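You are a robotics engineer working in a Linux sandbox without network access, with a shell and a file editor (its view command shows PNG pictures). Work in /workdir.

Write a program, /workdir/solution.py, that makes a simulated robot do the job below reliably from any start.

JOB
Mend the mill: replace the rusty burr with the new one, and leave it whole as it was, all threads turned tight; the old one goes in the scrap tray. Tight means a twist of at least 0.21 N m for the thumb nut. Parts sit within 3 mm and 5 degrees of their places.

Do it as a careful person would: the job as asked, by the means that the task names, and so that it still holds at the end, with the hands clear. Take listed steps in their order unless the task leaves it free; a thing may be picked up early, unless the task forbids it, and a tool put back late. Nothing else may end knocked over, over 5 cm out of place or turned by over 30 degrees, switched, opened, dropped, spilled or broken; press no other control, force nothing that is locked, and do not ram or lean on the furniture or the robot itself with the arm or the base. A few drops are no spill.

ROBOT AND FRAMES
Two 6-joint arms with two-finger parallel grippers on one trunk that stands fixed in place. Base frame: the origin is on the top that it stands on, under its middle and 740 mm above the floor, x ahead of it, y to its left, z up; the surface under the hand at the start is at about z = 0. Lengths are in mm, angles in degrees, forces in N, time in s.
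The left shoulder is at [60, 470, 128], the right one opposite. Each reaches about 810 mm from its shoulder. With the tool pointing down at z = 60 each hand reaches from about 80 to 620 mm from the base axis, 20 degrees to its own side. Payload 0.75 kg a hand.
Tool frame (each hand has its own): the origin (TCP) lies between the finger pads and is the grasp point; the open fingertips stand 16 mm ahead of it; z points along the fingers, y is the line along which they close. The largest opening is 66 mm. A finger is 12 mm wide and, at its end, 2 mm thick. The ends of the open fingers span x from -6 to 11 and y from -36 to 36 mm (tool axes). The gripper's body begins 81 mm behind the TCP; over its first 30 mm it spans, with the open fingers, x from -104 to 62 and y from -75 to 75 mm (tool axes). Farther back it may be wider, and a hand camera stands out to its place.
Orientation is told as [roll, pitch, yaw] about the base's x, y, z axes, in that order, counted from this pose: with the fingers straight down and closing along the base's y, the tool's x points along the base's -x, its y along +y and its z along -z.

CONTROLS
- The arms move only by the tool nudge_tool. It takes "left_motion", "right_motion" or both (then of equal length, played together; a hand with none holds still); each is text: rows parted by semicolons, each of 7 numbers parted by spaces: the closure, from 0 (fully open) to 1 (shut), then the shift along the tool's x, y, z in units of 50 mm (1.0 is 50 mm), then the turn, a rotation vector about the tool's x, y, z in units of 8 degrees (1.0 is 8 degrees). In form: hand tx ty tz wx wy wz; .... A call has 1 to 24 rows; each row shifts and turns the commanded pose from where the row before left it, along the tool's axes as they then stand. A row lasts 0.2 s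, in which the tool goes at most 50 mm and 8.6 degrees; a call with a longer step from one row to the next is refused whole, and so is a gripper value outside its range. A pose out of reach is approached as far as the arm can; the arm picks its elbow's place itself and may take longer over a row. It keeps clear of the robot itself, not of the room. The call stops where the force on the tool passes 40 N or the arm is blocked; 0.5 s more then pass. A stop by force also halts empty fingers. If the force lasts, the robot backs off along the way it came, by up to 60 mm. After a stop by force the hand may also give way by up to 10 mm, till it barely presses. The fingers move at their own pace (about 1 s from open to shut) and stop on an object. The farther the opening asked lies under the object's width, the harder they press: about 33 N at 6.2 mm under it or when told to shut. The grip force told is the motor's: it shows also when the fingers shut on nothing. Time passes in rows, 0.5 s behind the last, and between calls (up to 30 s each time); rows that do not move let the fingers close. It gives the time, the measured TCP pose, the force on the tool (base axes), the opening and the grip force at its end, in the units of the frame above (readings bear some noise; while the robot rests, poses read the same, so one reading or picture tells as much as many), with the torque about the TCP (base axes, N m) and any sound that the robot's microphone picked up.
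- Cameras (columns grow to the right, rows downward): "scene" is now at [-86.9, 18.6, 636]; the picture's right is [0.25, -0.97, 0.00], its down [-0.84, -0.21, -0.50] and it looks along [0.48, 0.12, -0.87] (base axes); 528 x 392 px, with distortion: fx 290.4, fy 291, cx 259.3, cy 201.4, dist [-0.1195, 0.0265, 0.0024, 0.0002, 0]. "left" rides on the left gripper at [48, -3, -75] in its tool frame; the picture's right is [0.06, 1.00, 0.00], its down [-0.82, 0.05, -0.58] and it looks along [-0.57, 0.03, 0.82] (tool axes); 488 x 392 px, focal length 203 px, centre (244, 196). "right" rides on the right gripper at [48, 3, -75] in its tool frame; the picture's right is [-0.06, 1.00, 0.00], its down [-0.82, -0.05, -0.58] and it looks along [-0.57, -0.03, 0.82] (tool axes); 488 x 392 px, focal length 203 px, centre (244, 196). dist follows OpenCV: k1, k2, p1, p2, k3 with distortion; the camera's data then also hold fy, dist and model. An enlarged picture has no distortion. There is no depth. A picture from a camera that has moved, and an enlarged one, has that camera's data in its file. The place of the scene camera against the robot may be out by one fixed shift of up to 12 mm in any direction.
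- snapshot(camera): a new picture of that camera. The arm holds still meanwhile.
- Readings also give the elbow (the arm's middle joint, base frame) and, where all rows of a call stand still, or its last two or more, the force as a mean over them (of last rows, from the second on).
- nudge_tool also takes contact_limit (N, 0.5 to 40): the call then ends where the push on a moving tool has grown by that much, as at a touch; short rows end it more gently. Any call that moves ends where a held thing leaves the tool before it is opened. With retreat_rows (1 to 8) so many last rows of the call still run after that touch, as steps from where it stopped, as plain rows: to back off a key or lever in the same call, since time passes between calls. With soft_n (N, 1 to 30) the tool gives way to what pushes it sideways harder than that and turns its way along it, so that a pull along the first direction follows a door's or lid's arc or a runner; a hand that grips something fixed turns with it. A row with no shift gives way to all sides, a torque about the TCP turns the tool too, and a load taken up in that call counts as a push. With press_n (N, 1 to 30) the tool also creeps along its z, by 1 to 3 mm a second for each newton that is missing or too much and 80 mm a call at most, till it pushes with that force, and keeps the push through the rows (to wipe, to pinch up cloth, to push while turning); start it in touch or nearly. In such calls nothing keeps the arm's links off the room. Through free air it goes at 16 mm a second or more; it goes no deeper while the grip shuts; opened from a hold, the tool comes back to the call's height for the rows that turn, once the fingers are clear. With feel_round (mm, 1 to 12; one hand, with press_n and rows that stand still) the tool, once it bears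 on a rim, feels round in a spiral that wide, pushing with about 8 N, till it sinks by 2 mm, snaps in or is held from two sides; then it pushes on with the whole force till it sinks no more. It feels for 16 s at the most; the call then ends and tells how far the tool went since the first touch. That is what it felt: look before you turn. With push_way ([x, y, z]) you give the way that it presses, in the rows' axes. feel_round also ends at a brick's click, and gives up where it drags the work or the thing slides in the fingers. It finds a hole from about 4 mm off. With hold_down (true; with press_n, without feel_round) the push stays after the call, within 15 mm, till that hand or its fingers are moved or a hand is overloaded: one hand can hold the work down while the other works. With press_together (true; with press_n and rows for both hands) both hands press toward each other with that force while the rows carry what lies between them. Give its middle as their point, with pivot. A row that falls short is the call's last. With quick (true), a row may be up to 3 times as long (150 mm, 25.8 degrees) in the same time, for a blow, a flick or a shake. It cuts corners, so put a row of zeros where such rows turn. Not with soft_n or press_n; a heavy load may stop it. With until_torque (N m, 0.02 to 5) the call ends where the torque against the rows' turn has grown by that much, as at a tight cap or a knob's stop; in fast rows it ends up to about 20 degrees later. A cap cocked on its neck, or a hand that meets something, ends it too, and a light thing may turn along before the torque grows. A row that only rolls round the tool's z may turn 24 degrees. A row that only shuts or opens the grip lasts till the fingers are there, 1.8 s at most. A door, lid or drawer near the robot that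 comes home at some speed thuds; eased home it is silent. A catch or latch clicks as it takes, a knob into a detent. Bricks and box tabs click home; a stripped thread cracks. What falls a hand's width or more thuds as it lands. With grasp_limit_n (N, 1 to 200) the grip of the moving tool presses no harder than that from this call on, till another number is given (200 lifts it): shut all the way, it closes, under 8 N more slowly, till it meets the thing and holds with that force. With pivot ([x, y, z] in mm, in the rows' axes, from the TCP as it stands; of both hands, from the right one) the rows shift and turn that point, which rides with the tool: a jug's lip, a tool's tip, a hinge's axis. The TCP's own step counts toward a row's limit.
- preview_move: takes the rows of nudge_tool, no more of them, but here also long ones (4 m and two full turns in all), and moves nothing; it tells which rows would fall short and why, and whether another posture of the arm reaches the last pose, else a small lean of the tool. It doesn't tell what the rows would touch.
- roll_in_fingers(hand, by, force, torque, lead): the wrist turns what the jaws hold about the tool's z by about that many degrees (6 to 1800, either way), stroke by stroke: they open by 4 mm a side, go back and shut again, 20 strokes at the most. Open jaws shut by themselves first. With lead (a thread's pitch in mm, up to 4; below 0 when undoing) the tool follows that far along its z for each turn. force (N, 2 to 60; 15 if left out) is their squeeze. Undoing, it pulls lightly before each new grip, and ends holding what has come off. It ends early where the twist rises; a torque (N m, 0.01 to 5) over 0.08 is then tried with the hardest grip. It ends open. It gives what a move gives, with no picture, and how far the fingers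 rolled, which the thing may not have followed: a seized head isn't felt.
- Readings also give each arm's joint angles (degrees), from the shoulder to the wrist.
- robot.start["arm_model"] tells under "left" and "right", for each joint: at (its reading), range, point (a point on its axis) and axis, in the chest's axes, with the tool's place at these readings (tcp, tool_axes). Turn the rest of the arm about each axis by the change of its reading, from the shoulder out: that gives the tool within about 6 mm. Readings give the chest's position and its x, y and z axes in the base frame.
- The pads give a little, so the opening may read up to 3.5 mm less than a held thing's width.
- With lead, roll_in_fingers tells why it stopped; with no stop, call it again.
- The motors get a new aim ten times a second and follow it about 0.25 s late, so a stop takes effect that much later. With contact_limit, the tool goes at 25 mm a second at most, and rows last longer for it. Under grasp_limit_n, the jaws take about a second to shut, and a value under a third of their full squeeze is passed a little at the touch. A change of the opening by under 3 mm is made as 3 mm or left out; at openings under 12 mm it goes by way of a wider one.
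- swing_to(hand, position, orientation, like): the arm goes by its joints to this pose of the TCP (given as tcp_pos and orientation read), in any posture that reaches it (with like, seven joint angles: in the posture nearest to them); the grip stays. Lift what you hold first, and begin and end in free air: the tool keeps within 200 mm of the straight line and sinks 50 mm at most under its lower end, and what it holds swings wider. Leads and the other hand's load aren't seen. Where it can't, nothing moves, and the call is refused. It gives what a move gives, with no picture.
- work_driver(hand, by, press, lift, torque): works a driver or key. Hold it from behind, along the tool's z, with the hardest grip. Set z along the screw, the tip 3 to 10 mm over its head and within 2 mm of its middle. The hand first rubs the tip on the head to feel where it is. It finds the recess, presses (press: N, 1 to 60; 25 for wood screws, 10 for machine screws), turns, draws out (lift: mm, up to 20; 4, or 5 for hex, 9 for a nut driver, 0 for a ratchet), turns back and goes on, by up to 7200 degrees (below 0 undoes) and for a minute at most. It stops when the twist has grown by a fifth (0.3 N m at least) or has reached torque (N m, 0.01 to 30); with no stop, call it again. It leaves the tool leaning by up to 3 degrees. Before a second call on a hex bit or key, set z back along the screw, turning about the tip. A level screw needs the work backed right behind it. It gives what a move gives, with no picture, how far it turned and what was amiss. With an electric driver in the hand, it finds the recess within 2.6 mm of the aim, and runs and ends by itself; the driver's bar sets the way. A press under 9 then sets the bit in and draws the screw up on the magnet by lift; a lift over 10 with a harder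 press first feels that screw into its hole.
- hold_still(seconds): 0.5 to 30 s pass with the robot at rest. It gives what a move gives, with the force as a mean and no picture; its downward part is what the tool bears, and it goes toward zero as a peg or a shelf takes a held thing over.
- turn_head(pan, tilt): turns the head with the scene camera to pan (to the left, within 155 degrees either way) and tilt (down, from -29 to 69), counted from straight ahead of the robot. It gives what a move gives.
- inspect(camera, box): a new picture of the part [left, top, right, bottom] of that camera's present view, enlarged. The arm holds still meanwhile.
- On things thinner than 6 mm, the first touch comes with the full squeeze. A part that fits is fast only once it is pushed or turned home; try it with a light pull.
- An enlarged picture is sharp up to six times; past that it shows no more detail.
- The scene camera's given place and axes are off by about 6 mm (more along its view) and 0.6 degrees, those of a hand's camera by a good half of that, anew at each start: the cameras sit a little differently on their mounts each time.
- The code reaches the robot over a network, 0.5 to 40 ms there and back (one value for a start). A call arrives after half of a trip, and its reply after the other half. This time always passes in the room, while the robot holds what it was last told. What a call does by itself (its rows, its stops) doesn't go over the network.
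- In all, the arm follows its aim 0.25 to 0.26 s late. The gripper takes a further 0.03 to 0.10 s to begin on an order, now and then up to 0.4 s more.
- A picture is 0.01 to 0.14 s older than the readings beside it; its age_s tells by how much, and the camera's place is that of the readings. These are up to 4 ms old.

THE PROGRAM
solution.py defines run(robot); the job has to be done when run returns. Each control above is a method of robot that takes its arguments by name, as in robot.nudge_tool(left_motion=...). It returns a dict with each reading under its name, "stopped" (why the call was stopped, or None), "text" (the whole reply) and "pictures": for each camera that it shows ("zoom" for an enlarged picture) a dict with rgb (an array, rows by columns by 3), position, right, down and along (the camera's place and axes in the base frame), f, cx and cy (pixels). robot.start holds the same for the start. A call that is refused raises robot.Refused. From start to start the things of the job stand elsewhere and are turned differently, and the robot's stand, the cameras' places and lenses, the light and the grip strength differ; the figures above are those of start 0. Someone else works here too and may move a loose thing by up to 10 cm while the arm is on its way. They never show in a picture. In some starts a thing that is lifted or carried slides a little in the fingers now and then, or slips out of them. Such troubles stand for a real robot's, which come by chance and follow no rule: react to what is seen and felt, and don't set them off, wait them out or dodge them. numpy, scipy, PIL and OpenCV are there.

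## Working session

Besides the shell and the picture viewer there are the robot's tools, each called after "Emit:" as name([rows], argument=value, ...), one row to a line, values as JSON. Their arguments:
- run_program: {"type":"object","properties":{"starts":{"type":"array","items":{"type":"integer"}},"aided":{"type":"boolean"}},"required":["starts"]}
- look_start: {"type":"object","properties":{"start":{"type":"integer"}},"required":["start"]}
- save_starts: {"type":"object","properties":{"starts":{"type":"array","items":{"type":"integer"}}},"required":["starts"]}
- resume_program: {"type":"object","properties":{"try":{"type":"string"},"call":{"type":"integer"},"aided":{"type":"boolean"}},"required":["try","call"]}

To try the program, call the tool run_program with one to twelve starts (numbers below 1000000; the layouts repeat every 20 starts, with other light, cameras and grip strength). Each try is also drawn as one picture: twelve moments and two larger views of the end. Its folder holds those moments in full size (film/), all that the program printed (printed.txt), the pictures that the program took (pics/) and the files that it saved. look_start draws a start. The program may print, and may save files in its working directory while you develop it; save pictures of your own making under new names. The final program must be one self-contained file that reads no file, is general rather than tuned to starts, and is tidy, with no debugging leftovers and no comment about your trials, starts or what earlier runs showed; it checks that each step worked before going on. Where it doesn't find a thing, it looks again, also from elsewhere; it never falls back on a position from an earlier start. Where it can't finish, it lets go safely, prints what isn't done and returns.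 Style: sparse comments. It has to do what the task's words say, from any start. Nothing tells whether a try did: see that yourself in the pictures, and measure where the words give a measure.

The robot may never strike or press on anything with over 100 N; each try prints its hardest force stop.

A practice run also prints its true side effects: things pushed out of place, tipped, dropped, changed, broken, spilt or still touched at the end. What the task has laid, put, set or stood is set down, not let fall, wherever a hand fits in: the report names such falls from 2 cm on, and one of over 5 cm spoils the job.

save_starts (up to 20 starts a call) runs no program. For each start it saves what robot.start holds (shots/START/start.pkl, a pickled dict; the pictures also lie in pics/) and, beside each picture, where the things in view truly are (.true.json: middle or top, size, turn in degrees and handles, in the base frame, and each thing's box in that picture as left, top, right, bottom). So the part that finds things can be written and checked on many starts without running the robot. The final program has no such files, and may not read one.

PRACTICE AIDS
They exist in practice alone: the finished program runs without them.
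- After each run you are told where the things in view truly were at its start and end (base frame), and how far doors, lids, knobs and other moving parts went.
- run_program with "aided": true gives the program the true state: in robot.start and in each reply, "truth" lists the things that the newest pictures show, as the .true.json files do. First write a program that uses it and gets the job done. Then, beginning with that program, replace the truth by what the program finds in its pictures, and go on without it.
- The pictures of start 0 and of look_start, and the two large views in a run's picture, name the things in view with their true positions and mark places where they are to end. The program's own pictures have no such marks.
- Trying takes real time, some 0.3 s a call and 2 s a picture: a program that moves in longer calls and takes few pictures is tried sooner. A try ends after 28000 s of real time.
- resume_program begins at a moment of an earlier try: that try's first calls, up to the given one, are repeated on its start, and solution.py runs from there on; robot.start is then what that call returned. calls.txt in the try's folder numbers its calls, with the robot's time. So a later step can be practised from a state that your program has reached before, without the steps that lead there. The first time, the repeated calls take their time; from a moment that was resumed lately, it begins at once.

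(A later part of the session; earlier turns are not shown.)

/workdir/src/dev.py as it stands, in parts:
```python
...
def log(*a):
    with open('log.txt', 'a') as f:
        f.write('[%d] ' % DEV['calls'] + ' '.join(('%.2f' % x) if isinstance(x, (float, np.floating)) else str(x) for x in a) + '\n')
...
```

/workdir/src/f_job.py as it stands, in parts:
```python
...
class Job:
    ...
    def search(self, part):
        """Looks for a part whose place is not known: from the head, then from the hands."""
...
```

```bash
cd /workdir; sed -n '/ring burr \[/,/TROUBLE/p' runs/029_start2/log.txt | grep -v "^.*miss" | cut -c1-170 | head -40;  sed -n '/rusty burr \[ /,/TROUBLE/p' runs/029_start5/log.txt | grep -v "^.*miss" | cut -c1-170 | head -30
```

```text
[167] NOTE 18 sight all 0.85 mil 0.89 sha 0.73 rus 0.82 rin 0.83 [207.08 -14.23  -0.16] [ -0.02   0.   -64.04] ring burr [ 1.  -0.9 92.9 -0.1 -0.1  0. ]
[168]    . r 268.90 [206.87 -15.05 147.07] [  2.7 -23.3  73.5] F [0.8 0.9 3.7] tw 0.00 w 66.00 0.00
[170] NOTE 19 sight all 0.82 mil 0.78 sha 0.76 rus 0.79 rin 0.85 [207.17 -14.2   -0.38] [ -0.06  -0.02 -64.02] ring burr [ 1.  -1.  93.2  0.   0.1 -0. ]
[171]    . r 270.30 [206.85 -15.03 133.86] [  2.6 -23.2  73.6] F [-0.7 -0.4  3.2] tw -0.02 w 66.00 0.10
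[172]    . r 271.80 [207.09 -15.25 120.75] [  2.9 -23.5  73.2] F [-0.3  1.   3.3] tw -0.05 w 66.00 0.10
[173]    . r 273.80 [207.4  -15.75 119.95] [  2.8 -23.4  73.3] F [-0.4 -3.5  4.8] tw 0.05 w 52.50 33.10
[173] TRUTH ring burr [196.0, -6.0, 110.0] -62.00 0 mill [195.0, -5.0, 99.0]
[174]    . r 274.80 [207.07 -16.16 120.71] [  2.9 -23.1  73.2] F [ 0.8  0.9 -7.3] tw 0.03 w 52.50 33.00
[175]    . r 275.90 [206.76 -16.36 122.98] [  2.9 -22.8  73.3] F [ 1.5  3.1 -9. ] tw 0.02 w 52.50 33.10
[176]    . r 277.00 [206.66 -16.25 121.53] [  2.7 -23.2  73.6] F [ 2.9  9.4 -2.7] tw -0.03 w 52.50 32.20
[177]    . r 278.60 [206.9  -16.55 125.44] [  2.8 -21.5  73.6] F [-2.1 -7.  -4.1] tw -0.04 w 52.50 32.80
[178]    . r 279.80 [206.89 -16.71 128.33] [  3.2 -22.8  73.2] F [ 2.7 10.1 -2.4] tw -0.04 w 52.40 33.10
[179]    . r 281.50 [207.02 -16.71 139.42] [  3.2 -22.5  73.1] F [ 1.9  1.9 -7.9] tw 0.02 w 52.40 31.90
[180]    . r 282.40 [206.92 -16.51 136.56] [  3.  -22.9  73.6] F [ 3.2  9.7 -1.7] tw -0.01 w 52.40 32.40
[181]    . r 284.10 [206.44 -16.77 140.36] [  2.9 -24.2  73.1] F [ 3.8  9.1 -3. ] tw 0.04 w 52.40 32.70
[182]    . r 285.90 [207.47 -16.77 153.54] [  2.6 -22.9  73.7] F [ 0.5  0.  -6.4] tw 0.00 w 52.40 32.30
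[183]    . r 287.40 [207.4  -16.2  163.56] [  2.9 -22.6  73.6] F [ 1.   2.4 -6.9] tw -0.01 w 52.40 32.30
[184]    . r 288.40 [206.89 -15.82 160.18] [  2.9 -23.   73.9] F [ 1.7  4.3 -4.3] tw 0.01 w 52.40 32.40
[185]    . r 290.20 [207.95 -15.57 164.57] [  2.9 -19.9  73.7] F [-2.1 -5.4 -4.2] tw 0.06 w 52.40 32.90
[186]    . r 291.10 [207.31 -15.58 159.78] [  2.8 -22.6  73.6] F [ 3.3  9.7 -1.9] tw -0.02 w 52.40 32.80
[187]    . r 292.80 [206.61 -16.46 165.07] [  3.1 -25.7  73.4] F [ 2.8  9.6 -1.1] tw -0.04 w 52.40 32.40
[188]    . r 293.70 [206.16 -16.   161.65] [  3.1 -22.6  73.4] F [-2.5 -6.8 -4.6] tw 0.04 w 52.40 32.50
[189]    . r 295.90 [206.16 -16.1  161.45] [  3.1 -22.6  73.4] F [ 0.  -2.3 -0.7] tw -0.03 w 66.00 0.00
[189] TROUBLE Stuck the ring burr does not come off ring burr
[189] TRUTH ring burr [194.0, -4.0, 110.0] -64.00 0 mill [195.0, -5.0, 99.0]
[189] TRUTH hopper [400.0, -363.0, 26.0] -116.00 0 mill [195.0, -5.0, 99.0]
[189] TRUTH crank [134.0, -204.0, 18.0] 80.00 0 mill [195.0, -5.0, 99.0]
[189] TRUTH thumb nut [43.0, -175.0, 8.0] 31.00 0 mill [195.0, -5.0, 99.0]
[189] TRUTH mill [195.0, -5.0, 99.0] -64.00 0 mill [195.0, -5.0, 99.0]
[190]    . r 296.80 [206.16 -16.1  161.55] [  3.1 -22.6  73.4] F [-1.  -2.4 -0.4] tw -0.02 w 66.00 0.00
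[191]    . r 298.60 [205.93 -12.65 190.53] [  3.7 -23.1  73.1] F [ 0.2  2.1 -3.9] tw -0.03 w 66.00 0.20
[192]    . r 300.70 [ 176.94 -104.35  195.21] [  2.7 -13.6  70.6] F [-0.1  0.9  3.6] tw -0.02 w 66.00 0.10
[194] NOTE 20 sight all 0.71 mil 0.73 sha 0.74 rus 0.49 [207.66 -13.62  -0.4 ] [  0.18  -0.06 -64.21]
[195] NOTE 21 inspect ring burr 0.81 [-0.52 -1.1  93.61 -0.02 -0.16  0.  ] True
[195] TRUTH ring burr [194.0, -4.0, 110.0] -64.00 0 mill [195.0, -5.0, 99.0]
[195] TRUTH mill [195.0, -5.0, 99.0] -64.00 0 mill [195.0, -5.0, 99.0]
[195] CHECKPOINT step195 real 393
[196]    . r 303.10 [206.01 -13.96 231.01] [  2.6 -23.3  74.2] F [-2.3 -6.5 -1.8] tw -0.00 w 66.00 0.00
[198] NOTE 22 sight all 0.83 mil 0.90 sha 0.74 rus 0.60 rin 0.83 [206.67 -14.24  -0.04] [ -0.13  -0.   -64.1 ] ring burr [-0.8 -1.2 93.3 -0.5  0.1  0. ]
[199]    . r 305.30 [207.26 -12.06 147.9 ] [  3.6 -23.2  73.2] F [0.3 0.9 4.7] tw 0.03 w 66.00 0.00
[393] NOTE 47 sight all 0.75 mil 0.83 sha 0.67 rus 0.59 [177.7   64.76   0.21] [  0.25  -0.05 -94.46] rusty burr [ 0.2 -0.1 97.3 -0.   0.1 -0. ]
[394]    . r 544.80 [175.72  60.63 144.76] [ -4.  -33.4  79.9] F [1.8 1.3 3.8] tw 0.05 w 49.90 0.00
[396] NOTE 48 sight all 0.76 mil 0.81 sha 0.74 rus 0.57 [177.93  64.2    0.44] [  0.16  -0.01 -94.45] rusty burr [-0.  -0.  97.4 -0.1  0.7 -0. ]
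[397]    . r 546.40 [175.32  60.79 130.44] [ -3.8 -33.7  80.4] F [1.2 2.4 3.9] tw -0.01 w 49.90 0.00
[398]    . r 547.30 [176.88  60.09 130.12] [ -3.7 -33.5  79.9] F [-0.1  2.6 -2.9] tw -0.07 w 49.90 0.10
[399]    . r 548.80 [177.07  61.44 116.47] [ -3.5 -33.4  79.9] F [-0.4  1.5  3.7] tw 0.03 w 49.90 0.20
[400]    . r 549.80 [177.13  60.54 114.06] [ -3.5 -33.4  79.9] F [ 1.4  7.2 -2.2] tw 0.06 w 49.90 0.10
[401]    . r 550.70 [177.09  60.64 113.56] [ -3.4 -33.6  79.7] F [ 1.5  9.3 -1.2] tw 0.01 w 49.90 0.00
[402]    . r 552.00 [176.78  60.75 114.08] [ -3.5 -33.6  80.1] F [1.9 9.3 0. ] tw -0.04 w 35.70 32.40
[402] TRUTH rusty burr [179.0, 74.0, 111.0] -105.00 0 mill [180.0, 75.0, 99.0]
[403]    . r 553.00 [177.25  60.65 117.97] [ -3.6 -33.   80. ] F [ 0.5  0.1 -6.5] tw -0.00 w 35.70 33.20
[404]    . r 553.90 [176.95  60.85 120.37] [ -3.6 -32.8  80. ] F [ 0.1  2.3 -6. ] tw -0.05 w 35.70 33.20
[405]    . r 554.90 [176.96  60.95 122.07] [ -3.6 -32.6  79.9] F [ 0.6  3.1 -7.2] tw -0.06 w 35.70 33.10
[406]    . r 556.60 [177.06  61.31 135.14] [ -3.9 -32.6  80.1] F [ 1.5  1.2 -6.7] tw 0.04 w 35.70 33.20
[407]    . r 558.10 [176.71  60.99 145.03] [ -3.9 -32.5  80. ] F [ 0.9  2.5 -7.1] tw 0.02 w 35.70 32.80
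[408]    . r 559.10 [176.72  60.78 143.22] [ -3.9 -32.8  80. ] F [ 2.6 13.4 -0.9] tw -0.01 w 35.70 32.80
[409]    . r 560.60 [176.72  61.22 149.88] [ -3.8 -31.6  80. ] F [-2.2 -8.6 -4.1] tw -0.09 w 35.70 33.00
[410]    . r 562.10 [176.68  60.95 160.53] [ -3.9 -32.6  79.9] F [ 0.6  5.7 -4.6] tw 0.01 w 35.70 32.30
[411]    . r 563.70 [176.37  61.04 169.22] [ -3.9 -32.5  79.8] F [ 0.1  1.4 -6.7] tw -0.07 w 35.70 33.10
[412]    . r 564.60 [176.68  60.73 168.72] [ -3.9 -33.   79.9] F [ 1.6 12.3 -0.4] tw -0.04 w 35.70 33.40
[413]    . r 566.00 [176.69  60.58 168.76] [ -4.1 -34.   80. ] F [ 3.6 16.4 -2.7] tw 0.05 w 35.70 32.70
[414]    . r 566.90 [176.84  60.7  169.88] [ -4.  -33.4  79.8] F [-2.  -7.7 -3.9] tw -0.05 w 35.70 32.90
[415]    . r 568.20 [176.73  61.61 173.43] [ -3.7 -30.1  79.7] F [-2.6 -8.8 -5.9] tw 0.01 w 35.70 33.00
[416]    . r 569.80 [176.4   61.02 181.54] [ -3.9 -32.5  79.9] F [ 3.4 14.7 -0.2] tw 0.05 w 35.70 32.90
[417]    . r 570.70 [176.42  61.01 178.91] [ -4.  -32.8  79.9] F [ 3.8 13.2  0.3] tw 0.06 w 35.70 33.00
[418]    . r 572.20 [176.36  60.82 180.81] [ -4.1 -35.2  79.8] F [ 4.1 18.2 -2.6] tw 0.00 w 35.70 32.90
[419]    . r 573.20 [176.45  60.69 182.8 ] [ -4.  -33.4  80. ] F [-1.5 -7.8 -2.7] tw -0.03 w 35.70 33.20
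[420]    . r 574.30 [176.43  60.51 182.65] [ -3.8 -33.3  80. ] F [-3.  -7.9 -1.1] tw -0.03 w 49.60 0.00
[420] TROUBLE Stuck the rusty burr does not come off rusty burr
[429] NOTE 51 sight all 0.75 mil 0.83 sha 0.65 rus 0.62 [177.68  64.69   0.21] [  0.17  -0.08 -94.45] rusty burr [ 0.2 -0.2 97.9  0.3  0.3  0. ]
```

```bash
cd /workdir; cat > miss.py <<'E'
import sys,re
# z-miss of the non-free moves after each grip
for d in sys.argv[1:]:
    out=[];name=None
    for l in open(d+'/log.txt'):
        m=re.match(r'\[(\d+)\] (TRUTH|TROUBLE|gate|seated|down) ([a-zA-Z ]+)',l)
        if m:
            if out: print(d[-8:],name,' '.join(out)); out=[]
            name=m.group(1)+' '+m.group(2)[:2]+' '+m.group(3)
        m=re.search(r'miss \[([^\]]*)\].*False',l)
        if m: out.append('%.1f'%float(m.group(1).split()[2]))
E
python3 miss.py runs/029_start0 runs/029_start5 runs/029_start12 | cut -c1-200 | head -70; grep -m3 "miss" runs/029_start5/log.txt; grep "miss" runs/029_start5/log.txt | tail -3
```

```text
9_start0 92 TR thumb nut  -1.3 -2.5 0.2 1.1 3.5
9_start0 103 do thumb nut  1.7
9_start0 117 TR crank  0.3 -0.1 -0.2 0.2 -0.8 0.5 0.0 -0.3 0.3 1.6 4.0
9_start0 132 do crank  2.4
9_start0 146 TR hopper  -1.4 -0.9 0.2 -2.3 -2.2 -3.0 -2.4 -0.3 -1.1 1.0 1.1 1.4 1.2 2.7
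9_start0 166 do hopper  1.0
9_start0 179 TR ring burr  -3.2 -3.1 -3.5 -3.1 -3.8 -4.0 -3.6 -5.4 -2.0 -4.5 -4.1 -5.6 -5.2 -5.3 -4.7 -4.9 -4.6
9_start0 212 TR ring burr  -2.4 -2.6 -3.5 -2.8 -1.9 -2.1 -1.3 -2.3 -1.8 -2.1 -1.9 -4.0 0.5 0.4 0.9 1.7 3.6
9_start0 233 do ring burr  2.1
9_start0 246 TR rusty burr  -2.5 -2.8 -2.4 -2.3 -3.8 -2.8 -3.9 -3.1 -3.2 -3.2 -2.4 -1.0 0.1 1.3 2.4
9_start0 268 do rusty burr  0.8
9_start0 296 TR new burr  1.8
9_start0 308 ga new burr  1.3 1.8 1.8
9_start0 311 ga new burr  2.8 2.7 2.6 2.6 2.5 2.5 2.5 2.4 3.9 11.2
9_start0 321 ga new burr  0.7 1.7 3.5
9_start0 326 ga new burr  1.2 1.3 3.4
9_start0 329 ga new burr  -0.6 1.1 4.2
9_start0 334 ga new burr  0.1 -3.1 3.5
9_start0 337 ga new burr  -0.3 0.8 3.4
9_start0 342 ga new burr  0.9 -1.5 4.1
9_start0 345 ga new burr  -2.9 1.6 1.1
9_start0 350 ga new burr  1.3 9.2
9_start0 352 TR mill  -9.8 -4.9 -5.8 -5.6 -10.5 -7.1 -14.2 -9.6 -13.2 -9.6
9_start0 375 TR ring burr  1.2 1.7 1.1 1.5 1.3 1.3 1.5 2.2 1.7 2.4 3.1 2.8 2.6 2.5 2.2
9_start0 398 ga ring burr  0.7 2.2 4.0
9_start0 401 se ring burr  2.5
9_start0 416 TR hopper  0.2 -0.1 1.4 -0.7 -0.8 0.5 2.0 1.0 2.2
9_start0 435 ga hopper  0.9 0.8 0.5 2.2
9_start0 439 se hopper  0.6
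9_start0 453 TR crank  1.2
9_start0 463 ga crank  2.0 1.9
9_start0 465 ga crank  2.8 1.3 0.8 2.8
9_start0 469 se crank  1.3
9_start0 485 TR thumb nut  1.4
9_start0 495 ga thumb nut  0.4 2.4
9_start0 497 se thumb nut  0.9
9_start5 88 TR thumb nut  -2.1 -2.3 0.9 0.7 0.5 2.9
9_start5 101 do thumb nut  1.5
9_start5 116 TR crank  -0.2 -1.2 -1.7 -1.1 -1.5 -0.7 0.0 0.2 0.1 1.5 3.6
9_start5 132 do crank  2.1
9_start5 146 TR hopper  -0.6 -1.6 -2.4 -3.4 -1.9 -1.2 -1.4 -1.4 -0.9 -1.3 -0.0 0.1 2.1 3.9
9_start5 165 do hopper  2.3
9_start5 177 TR ring burr  -3.1 -5.5 -1.0 -4.3 -5.0 -1.2 -4.9 -3.4 -3.0 -4.4 -4.9 -3.5 -4.4 -4.8 -1.0
9_start5 208 TR ring burr  -3.5 -4.6 -1.7 -3.8 -4.7 -1.1 -5.3 -3.1 -4.1 -4.4 -6.0 -2.7 -4.7 -3.5
9_start5 238 TR ring burr  -3.4 -5.1 -0.5 -3.3 -3.8 -4.0 -4.9 -1.8 -4.8 -4.1 -4.0 -4.9 -2.3 -4.2 -3.7 -5.4 -2.9
9_start5 272 TR ring burr  -2.0 -4.8 -2.3 -3.9 -3.1 -4.6 -2.5 -3.3 -3.8 -4.3 -4.0 -4.8 -2.0 -2.7 -4.2 -4.5 -2.3 -3.3 -2.6 0.3 -0.5 -0.3 2.0 4.1
9_start5 302 do ring burr  2.5
9_start5 336 TR rusty burr  -1.4 -4.5 -1.1 -1.7 -8.7 -2.7 -9.3 -0.3 -3.0 -9.4 -0.3 -5.8 0.0
9_start5 368 TR rusty burr  -0.8 -3.1 -4.1 -7.9 -2.8 -2.0 -8.1 -2.8 -10.5 0.1 -2.7 -8.1 -3.4 -8.6 0.9
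9_start5 402 TR rusty burr  -0.1 -1.7 -4.0 -3.0 -5.1 -1.8 -0.8 -2.0 -5.3 -0.5 -5.8 1.0 -1.2 -4.9 -2.6 -5.9 1.7
9_start5 435 TR rusty burr  -2.1 -4.3 -5.8 -1.1 -2.8 -5.8 -2.7 -7.4 -2.1 -3.6 -6.9 -1.5 -7.0 -1.6
9_start5 465 TR rusty burr  -1.3 -2.9 -4.9 -2.1 -1.9 -5.2 -3.3 -7.0 -1.6 -4.2 -6.2 -2.6 -7.8 -0.2
9_start5 495 TR rusty burr  -1.7 -4.4 -5.4 -1.6 -2.5 -4.5 -5.0 -2.7 -7.3 -1.0 -5.6 -6.0 -9.2 -2.3
_start12 85 TR thumb nut  -3.1 0.2 -0.5 0.8 0.6 1.7 4.0
_start12 97 do thumb nut  2.5
_start12 110 TR crank  -0.2 -1.9 -1.3 -0.8 -0.4 -0.3 -0.8 0.4 0.8 1.0 3.4
_start12 127 do crank  1.9
_start12 139 TR hopper  -0.3 -2.2 -3.3 -1.3 -2.3 -0.5 -0.6 -1.0 -1.1 1.4 0.7 2.0 3.2
_start12 158 do hopper  1.6
_start12 172 TR ring burr  -3.3 -5.8 -0.6 -5.9 -1.4 -6.0 -0.8 -4.8 -1.4 -5.4 -1.2
_start12 199 TR ring burr  -2.4 -5.9 -0.7 -4.4 -5.0 -3.5 -5.3 -3.1 -4.5 -5.5 -1.9 -6.4 -4.6
_start12 228 TR ring burr  -3.8 -5.8 -1.8 -4.7 -2.6 -5.2 -2.3 -5.0 -2.5 -5.3 -3.0
_start12 255 TR ring burr  -3.7 -6.2 -1.5 -5.0 -2.3 -6.0 -1.7 -4.7 -2.5 -6.4 -1.5
_start12 284 TR ring burr  -3.8 -5.5 -1.2 -4.2 -4.5 -4.9 -1.3 -4.5 -5.5 -0.9 -4.4 -5.8 -1.8 -4.4 -4.8 -2.3
_start12 318 TR ring burr  -3.0 -5.0 -1.9 -4.1 -5.4 -2.7 -4.2 -7.0 -2.6 -5.0 -4.9 -5.7 -4.6
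[1]    miss [ 0.49  1.68 -3.1  -0.9   0.3   0.1 ] lag [0.   0.   0.   0.   0.   0.   0.15 0.42 0.42 0.15 0.25 0.15] True
[2]    miss [-0.99 -1.42 -2.4   1.    0.    0.1 ] lag [0.   0.   0.   0.   0.   0.   0.15 0.42 0.42 0.15 0.25 0.15] True
[7]    miss [-0.7  -0.6   0.    0.14  0.   -0.1 ] lag [-1.18 -0.15 -0.49  0.91  0.33 -0.86  0.14  0.42  0.42  0.14  0.25  0.14] True
[508]    miss [-0.23  0.07 -9.16 -0.69  0.01  0.08] lag [-0.01 -0.69  0.35  0.02  0.17 -0.26  0.11  0.7   0.46  0.08  0.18  0.13] False
[509]    miss [-0.14 -0.46 -2.33 -0.22 -0.25  0.28] lag [-0.01 -0.69  0.35  0.02  0.17 -0.26  0.11  0.7   0.46  0.08  0.18  0.13] False
[514]    miss [-2.47  0.34 -7.97  1.55  0.43  0.23] lag [-0.01 -0.69  0.35  0.02  0.17 -0.26  0.11  0.7   0.46  0.08  0.18  0.13] True
```

```bash
cd /workdir; cat > seg.py <<'E'
import sys,re
d,a,b=sys.argv[1],int(sys.argv[2]),int(sys.argv[3]); w=int(sys.argv[4]) if len(sys.argv)>4 else 170
prev=None
for l in open(d+'/log.txt'):
    m=re.match(r'\[(\d+)\]',l)
    if not m or not a<=int(m.group(1))<=b: continue
    l=re.sub(r'\s+',' ',l.rstrip()).replace('[ ','[').replace(' ]',']')
    if ' miss [' in l and prev: prev+=' M'+re.search(r'miss (\[[^\]]*\])',l).group(1)+('' if 'True' in l else '*'); continue
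    if prev: print(prev[:w])
    prev=l
print(prev[:w])
E
python3 seg.py runs/029_start5 334 346; python3 seg.py runs/029_start0 296 362
```

```text
[334] . r 477.80 [176.38 60.01 118.62] [-3.8 -33.6 80.2] F [0.5 1.8 3.7] tw 0.05 w 49.90 0.00 M[-0.5 -1.26 1.11 -0.02 0.13 0.16]
[335] . r 478.80 [176.9 60.6 117.11] [-4. -33.5 80.3] F [-2.1 -8. 1.] tw 0.04 w 49.90 0.10 M[0.01 -0.67 -0.41 -0.16 -0.01 0.15]
[336] . r 479.90 [177.1 61.01 116.92] [-4. -33.5 80.4] F [-2.5 -12.4 -0.6] tw 0.05 w 36.50 32.70
[336] TRUTH rusty burr [180.0, 75.0, 111.0] -98.00 0 mill [180.0, 75.0, 99.0]
[337] . r 480.80 [176.69 60.11 119.51] [-4.1 -32.8 80.4] F [-1. -4.5 -4.8] tw -0.03 w 36.50 32.50 M[-0.43 -0.94 -1.45 -0.16 -0.14 0.01]*
[338] . r 481.80 [176.82 60.22 120.42] [-4.1 -32.6 80.4] F [-0.4 -1.8 -6.1] tw -0.03 w 36.50 33.00 M[-0.3 -0.83 -4.54 -0.35 -0.1 0.04]*
[339] . r 482.70 [176.86 60.44 119.36] [-3.8 -32.7 80.2] F [-0.9 0.4 2.5] tw -0.02 w 36.50 32.70 M[-0.26 -0.61 -1.06 -0.21 0.13 -0.01]*
[340] . r 484.20 [176.55 60.78 124.4] [-3.7 -31.4 80.1] F [-2.3 -9.7 -2.9] tw -0.07 w 36.50 32.90 M[-0.62 -0.49 -1.66 -0. 0.13 0.08]*
[341] . r 485.20 [177.08 60.93 121.23] [-4. -32.1 80.1] F [2.4 10.6 -0.8] tw 0.06 w 36.50 32.90 M[-0.03 -0.12 -8.69 -0.84 0.1 -0.16]*
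[342] . r 486.10 [176.94 61.12 118.51] [-4. -32.5 80.1] F [0.7 6.3 0.3] tw 0.03 w 36.50 34.20 M[-0.18 0.07 -2.71 -0.45 0.01 -0.21]*
[343] . r 487.90 [176.72 60.93 117.25] [-3.9 -33.2 80.5] F [2.1 11.2 -2.2] tw -0.01 w 36.50 33.00 M[-0.34 0.09 -9.33 -1.18 0.31 0.18]*
[344] . r 488.80 [177.38 60.71 117.1] [-4. -33. 80.1] F [-1.4 -11.2 -0.5] tw 0.06 w 36.50 33.00 M[0.27 -0.35 -0.29 0.04 -0.1 -0.26]*
[345] . r 490.30 [176.95 60.93 120.13] [-3.9 -29.5 80.2] F [-2. -9.2 -4.1] tw -0.07 w 36.50 33.20 M[-0.27 -0.55 -3.04 -0.44 -0.03 0.19]*
[346] . r 491.70 [176.88 60.86 117.45] [-3.9 -31.7 80.1] F [2.1 12.5 -1.3] tw 0.08 w 36.50 32.80 M[-0.23 -0.19 -9.44 -1.21 0.25 -0.1]*
[296] . l 433.80 [215.13 347.58 27.64] [-0.4 -33.4 47.4] F [-1.8 -4.1 8.] tw 0.01 w 35.70 32.80
[296] TRUTH new burr [222.0, 350.0, 23.0] 4.00 0 mill [216.0, 131.0, 99.0]
[297] . l 435.50 [214.47 348.05 57.21] [-0.3 -32.9 47.] F [1.8 0. -7.7] tw 0.01 w 35.70 33.00 M[-0.66 0.47 -0.43 -0.15 -0.14 -0.22]
[297] CHECKPOINT step297 real 506
[298] . l 440.90 [212.33 242.48 225.82] [0.9 -15.2 -4.5] F [0.4 0.2 1.3] tw -0.02 w 35.70 32.60
[299] . l 444.70 [210.69 137.37 226.61] [-4.2 -28.3 -55.3] F [-2.8 3.7 -2.3] tw 0.02 w 35.70 32.10 M[0.36 2.56 -3.52 0.83 -0.12 -0.05]
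[301] held new burr 0.81 [0.48 -0.01 0.38 -0.23 -0.01 0.15] at [8.15 -0.01 17.1]
[301] NOTE 35 sight all 0.85 mil 0.86 sha 0.81 [211.16 134.01 -0.01] [0.11 0.27 -81.6]
[302] . l 445.80 [211.25 135.38 221.35] [-4.9 -29.1 -55.1] F [-0.2 -1.8 2.8] tw 0.03 w 35.70 32.30 M[0.76 0.2 -0.45 -0.02 -0.32 -0.21]
[304] held new burr 0.77 [-0. 0.02 0.03 -0.01 0.06 0.] at [8.15 0.01 17.13]
[304] NOTE 36 sight all 0.84 mil 0.85 sha 0.80 [211.62 133.76 0.39] [0.1 0.19 -81.66]
[305] . l 446.90 [209.85 134.28 218.86] [-5.3 -28.8 -54.9] F [-1. 0. 3.3] tw -0.00 w 35.70 33.30 M[-0.9 -0.87 -0.87 0.08 0.16 -0.]
[306] . l 447.90 [209.97 136.61 219.12] [-5.2 -29. -54.9] F [1.3 -5.3 -0.6] tw -0.06 w 35.70 33.00 M[-0.78 1.47 -0.61 -0.03 -0.02 0.04]
[307] . l 448.80 [210.87 135.79 219.31] [-5.5 -28.8 -54.8] F [-3.4 4.7 -4.8] tw -0.06 w 35.70 32.70 M[0.13 0.64 -0.41 0.01 0.29 0.02]
[308] . l 450.30 [211. 134.86 214.06] [-5.5 -29.1 -54.8] F [1.2 0.4 2.1] tw -0.03 w 35.70 33.10 M[0.25 -0.29 1.84 -0.24 0.13 -0.07]*
[308] gate new burr 198.00 0 (0, 0, 0) [0.21 -0.37 194.84 -0.26 0.09 -20.3]
[309] . l 451.20 [210.65 134.53 212.56] [-5.5 -29.1 -54.8] F [0.1 -0.3 1.9] tw -0.00 w 35.70 33.30 M[-0.1 -0.62 1.34 -0.25 0.14 -0.02]*
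[310] . l 452.20 [210.83 134.23 211.56] [-5.5 -29.1 -54.8] F [0.9 0.1 2.6] tw -0.04 w 35.70 32.80 M[0.08 -0.92 1.83 -0.25 0.14 -0.01]*
[311] . l 453.90 [211.46 133.48 204.05] [-5.4 -29.1 -54.8] F [-2.1 1.4 6.5] tw 0.03 w 35.70 33.20 M[0.71 -1.67 1.83 -0.2 0.08 -0.02]*
[311] gate new burr 188 0 (0, 0, 0) [0.69 -1.74 184.83 -0.22 0.04 -20.34]
[312] . l 454.80 [211.57 133.6 204.03] [-5.3 -29.2 -54.4] F [2.4 -4.1 -0.3] tw -0.05 w 35.70 32.80 M[0.81 -1.55 2.81 -0.28 -0.03 0.42]*
[313] . l 455.80 [211.54 133.68 203.95] [-5.2 -29.2 -54.4] F [3.2 -5.3 1.2] tw -0.01 w 35.70 32.90 M[0.8 -1.47 2.72 -0.24 -0.1 0.04]*
[314] . l 456.70 [211.44 133.78 203.85] [-5.2 -29.2 -54.4] F [1.1 -2.2 0.8] tw -0.05 w 35.70 33.30 M[0.7 -1.37 2.63 -0.24 -0.1 -0.]*
[315] . l 457.60 [211.33 133.77 203.85] [-5.2 -29.2 -54.4] F [1.6 -2.3 -0.5] tw -0.03 w 35.70 32.70 M[0.6 -1.37 2.63 -0.24 -0.1 -0.]*
[316] . l 458.50 [211.33 133.77 203.75] [-5.2 -29.2 -54.4] F [1.2 -1.7 0.7] tw -0.04 w 35.70 33.20 M[0.6 -1.37 2.53 -0.24 -0.1 -0.]*
[317] . l 459.50 [211.33 133.77 203.75] [-5.2 -29.2 -54.4] F [0.3 -1. 0.6] tw -0.02 w 35.70 33.40 M[0.6 -1.37 2.53 -0.24 -0.1 0.]*
[318] . l 460.40 [211.33 133.87 203.75] [-5.2 -29.2 -54.4] F [1.8 -2.1 0.8] tw -0.02 w 35.70 32.70 M[0.6 -1.27 2.53 -0.24 -0.1 0.]*
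[319] . l 461.30 [211.23 133.87 203.66] [-5.2 -29.2 -54.4] F [1. -2.3 -0.8] tw -0.03 w 35.70 33.10 M[0.49 -1.27 2.43 -0.24 -0.1 -0.]*
[320] . l 462.40 [211.23 133.77 203.65] [-5.2 -29.2 -54.4] F [0.6 -2.4 3.6] tw -0.03 w 35.70 33.40 M[0.49 -1.37 3.93 -0.24 -0.1 -0.]*
[321] . l 464.40 [211.38 133.11 203.46] [-5.1 -30.1 -54.3] F [-5.4 8.9 16.8] tw 0.06 w 35.70 32.70 M[0.64 -2.03 11.24 -0.96 -0.66 0.08]*
[321] gate new burr 178 0 (0, 0, 0) [0.86 -2.34 184.29 -0.83 -0.82 -19.81]
[322] . l 465.30 [211.14 133.96 201.87] [-4.9 -29. -54.3] F [-2.5 4.5 -5.1] tw 0.01 w 35.70 33.40 M[0.41 -1.18 0.65 0.04 -0.18 0.15]*
[324] held new burr 0.83 [0.62 -0.02 -0.88 0.06 3.68 -0.03] at [8.77 -0.01 16.25]
[324] NOTE 37 sight all 0.85 mil 0.86 sha 0.78 [211.72 132.86 -0.05] [0.07 -0.01 -81.62]
[325] . l 466.90 [211.16 134.4 200.48] [-5.3 -32.6 -53.8] F [4. -6.4 1.2] tw 0.01 w 35.70 32.70 M[0.82 -0.5 1.73 0.07 -0.12 0.11]*
[326] . l 468.70 [210.84 133.92 194.71] [-5.6 -32.7 -53.1] F [-1.9 4.4 9.] tw 0.05 w 35.70 33.20 M[0.5 -0.98 3.47 -0.2 0.06 0.45]*
[326] gate new burr 178 1 (0, 0, 0) [0.5 -1.03 176.47 -0.21 0.03 -19.2]
[327] . l 470.00 [210.83 133.77 201.46] [-5.2 -32.6 -53.3] F [1.2 -1.2 -6.4] tw -0.04 w 35.70 32.70 M[0.51 -1.12 1.21 0.06 -0.16 0.07]*
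[328] . l 470.90 [210.79 133.78 200.07] [-5.5 -32.7 -52.9] F [-1.8 1.3 3.3] tw -0.06 w 35.70 33.00 M[-0.01 -0.22 1.32 -0.18 -0. 0.21]*
[329] . l 472.70 [210.95 133.89 194.62] [-5.4 -32.9 -52.7] F [-3.5 6.3 9.8] tw -0.05 w 35.70 33.50 M[0.16 -0.11 3.38 -0.32 -0.16 0.18]*
[329] gate new burr 178 2 (1, 0, 0) [0.7 -1.09 176.39 -0.29 -0.21 -18.74]
[330] . l 474.00 [210.88 133.62 199.64] [-5.4 -32.4 -52.7] F [-3. 4.4 -6.9] tw 0.01 w 35.70 33.60 M[0.09 -0.38 -0.61 0.09 0.12 0.08]*
[332] held new burr 0.83 [-0.01 0.04 0. -0.1 -0.01 0.07] at [8.76 0.04 16.25]
[332] NOTE 38 sight all 0.87 mil 0.87 sha 0.82 [211.28 132.99 -0.19] [-0.03 0.12 -81.61]
[333] . l 475.10 [210.97 133.62 199.76] [-5.4 -32.5 -52.7] F [2.2 -4.9 2.1] tw -0.05 w 35.70 33.30 M[1.1 -2.23 1.15 0.06 -0.05 -0.]*
[334] . l 476.80 [210.93 134.01 195.26] [-5.8 -33.1 -52.1] F [2.2 -2.7 1.] tw -0.01 w 35.70 33.00 M[1.07 -1.84 4.16 -0.64 -0.11 0.29]*
[334] gate new burr 178 3 (-1, 0, 0) [0.63 -1.16 177.19 -0.62 -0.22 -18.39]
[335] . l 477.90 [211.13 134.55 200.17] [-5.3 -32.8 -52.3] F [1.5 -1.6 -6.9] tw -0.03 w 35.70 32.80 M[1.29 -1.29 0.07 -0.17 -0.27 0.12]*
[336] . l 479.10 [211.45 134.75 195.47] [-5. -31.8 -50.3] F [-1.1 3.8 -1.6] tw -0.05 w 35.70 32.90 M[0.58 -0.52 -3.13 0.6 0.27 0.05]*
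[337] . l 480.40 [210.76 133.73 194.58] [-5. -32.6 -48.2] F [0.5 -2.9 3.8] tw -0.04 w 35.70 33.10 M[-0.03 -1.51 3.48 -0.21 -0.08 -0.11]*
[337] gate new burr 178 4 (0, 0.7, 2) [0.59 -1.21 176.48 -0.2 -0.11 -14.33]
[338] . l 481.70 [211. 133.97 199.82] [-4.4 -32.5 -46.5] F [1.1 -0.5 -6.1] tw -0.02 w 35.70 33.00 M[0.29 -1.24 -0.29 0.05 -0.29 -0.05]*
[340] held new burr 0.83 [0.09 -0.03 -0.06 0.08 0.16 -0.06] at [8.85 0. 16.19]
[340] NOTE 39 sight all 0.86 mil 0.85 sha 0.83 [211.5 132.59 0.01] [-0.05 0. -81.66]
[341] . l 483.10 [210.54 133.46 199.65] [-4.7 -32.7 -48.1] F [1.1 -3.3 2.4] tw 0.04 w 35.70 33.30 M[0.89 -0.82 0.85 -0.07 -0.16 0.33]*
[342] . l 484.80 [210.6 133.2 194.74] [-4.9 -32.8 -49.6] F [-4.5 7.6 10.7] tw 0.06 w 35.70 34.20 M[0.9 -1.14 3.43 -0.14 -0.18 0.44]*
[342] gate new burr 178 5 (0, -0.7, -2) [0.39 -1.56 176.44 -0.11 -0.19 -15.57]
[343] . l 486.10 [211.71 134.53 201.26] [-5.4 -32.8 -51.2] F [0.2 -1.3 -6.5] tw 0.02 w 35.70 32.60 M[1.96 0.14 0.95 -0.21 0. 0.34]*
[344] . l 487.00 [210.64 133.7 197.27] [-5.2 -32.2 -51.2] F [-4. 8.7 0.1] tw -0.12 w 35.70 33.20 M[-0.71 0.66 -1.54 0.34 0.26 0.09]*
[345] . l 488.60 [210.77 132.15 195.39] [-5.3 -32.9 -51.1] F [-4. 7.1 10.7] tw -0.01 w 35.70 33.40 M[-0.58 -0.89 4.08 -0.28 -0.08 -0.03]*
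[345] gate new burr 178 6 (2, 0, 0) [0.46 -2.7 177.1 -0.27 -0.12 -17.17]
[346] . l 489.70 [210.53 133.59 197.37] [-5.3 -32.2 -51.] F [-2.9 3.1 -7.5] tw -0.00 w 35.70 32.30 M[-0.82 0.56 -2.93 0.28 0.33 0.17]*
[348] held new burr 0.82 [-0.14 -0.03 -0.01 0.02 -0.38 -0.02] at [8.71 -0.03 16.18]
[348] NOTE 40 sight all 0.88 mil 0.88 sha 0.83 [210.97 133.01 -0.19] [-0.04 0.1 -81.64]
[349] . l 490.80 [210.5 134.98 200.07] [-5.1 -32.5 -51.] F [6.4 -10.6 -1.] tw -0.01 w 35.70 32.30 M[1.5 -1.71 1.55 -0.21 -0.15 0.11]*
[350] . l 492.60 [210.11 133.87 192.11] [-4.7 -32.6 -51.1] F [1.6 -0.6 3.] tw -0.00 w 35.70 32.60 M[1.11 -2.81 1.09 -0.12 -0.43 0.01]*
[350] gate new burr 178 7 (-2, 0, 0) [0.23 -1.13 174.1 -0.05 -0.44 -16.91]
[351] . l 493.90 [210.45 133.74 183.44] [-4.8 -32.5 -51.1] F [0.1 -0.2 2.7] tw -0.05 w 35.70 32.60 M[0.43 -1.23 1.32 -0.09 -0.29 -0.12]*
[352] . l 495.20 [211.04 133.51 182.63] [-4.9 -33.5 -50.9] F [-5.9 12.3 16.4] tw -0.03 w 35.70 32.70 M[1.02 -1.46 9.17 -0.94 -0.8 0.06]*
[352] TROUBLE Stuck the new burr has caught on the shaft new burr
[352] TRUTH rusty burr [301.0, -46.0, 18.0] -140.00 0 mill [216.0, 131.0, 99.0]
[352] TRUTH new burr [216.0, 130.0, 178.0] -95.00 0 mill [216.0, 131.0, 99.0]
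[352] TRUTH ring burr [376.0, 307.0, 17.0] -40.00 0 mill [216.0, 131.0, 99.0]
[352] TRUTH hopper [390.0, 471.0, 26.0] -20.00 0 mill [216.0, 131.0, 99.0]
[352] TRUTH crank [31.0, 234.0, 18.0] -100.00 0 mill [216.0, 131.0, 99.0]
[352] TRUTH thumb nut [16.0, 146.0, 8.0] -98.00 0 mill [216.0, 131.0, 99.0]
[352] TRUTH mill [216.0, 131.0, 99.0] -82.00 0 mill [216.0, 131.0, 99.0]
[353] . l 496.10 [211.02 134.17 176.9] [-5.2 -31.1 -51.] F [-4.3 4.1 -4.3] tw 0.03 w 35.70 32.60 M[-0.08 0.73 -9.78 0.86 0.8 -0.11]*
[354] . l 497.10 [210.83 134.7 172.] [-5.3 -31.6 -50.7] F [0.8 -5. 1.8] tw -0.05 w 35.70 33.20 M[-0.27 1.26 -4.9 0.38 0.6 0.05]*
[355] . l 499.00 [210.99 134.23 176.7] [-5.2 -30.2 -51.2] F [-2.4 -0.6 -7.7] tw -0.00 w 35.70 33.00 M[-0.22 0.98 -5.85 0.31 0.56 -0.23]*
[356] . l 499.90 [211.2 134.34 170.96] [-5.3 -31. -50.8] F [1.8 -6.7 1.5] tw -0.05 w 35.70 32.60 M[0.1 0.9 -5.59 0.87 0.95 -0.01]*
[357] . l 501.90 [210.89 134.69 171.39] [-5.4 -32.1 -50.6] F [3.2 -10.2 -1.] tw 0.00 w 35.70 33.30 M[-0.11 1.07 -10.51 1.21 1.14 0.05]*
[358] . l 502.80 [210.74 133.62 164.45] [-5.3 -31. -50.6] F [-4.1 3.4 3.2] tw 0.06 w 35.70 33.40 M[-0.36 0.18 -7.09 0.84 1. 0.11]*
[359] . l 504.90 [210.79 133.66 163.16] [-4.6 -27.5 -51.4] F [-2.6 2.1 -8.9] tw -0.02 w 35.70 33.00 M[-0.53 0.6 -14.17 1.46 1.04 -0.1]*
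[360] . l 505.80 [211.28 133.82 153.31] [-4.9 -30.8 -50.6] F [2.4 -7.2 0.5] tw -0.08 w 35.70 32.70 M[0.18 0.38 -9.56 1.17 0.91 0.21]*
[361] . l 508.20 [210.74 134.01 154.86] [-5.3 -33.3 -50.5] F [3.1 -12.7 -3.8] tw 0.01 w 35.70 33.10 M[-0.15 0.21 -13.19 1.55 1.22 -0.06]*
[362] . l 509.10 [210.82 134.44 145.6] [-4.9 -30.9 -50.6] F [-3.5 3.7 -3.3] tw 0.04 w 35.70 32.60 M[-0.28 1. -9.58 1.08 0.89 0.13]*
```

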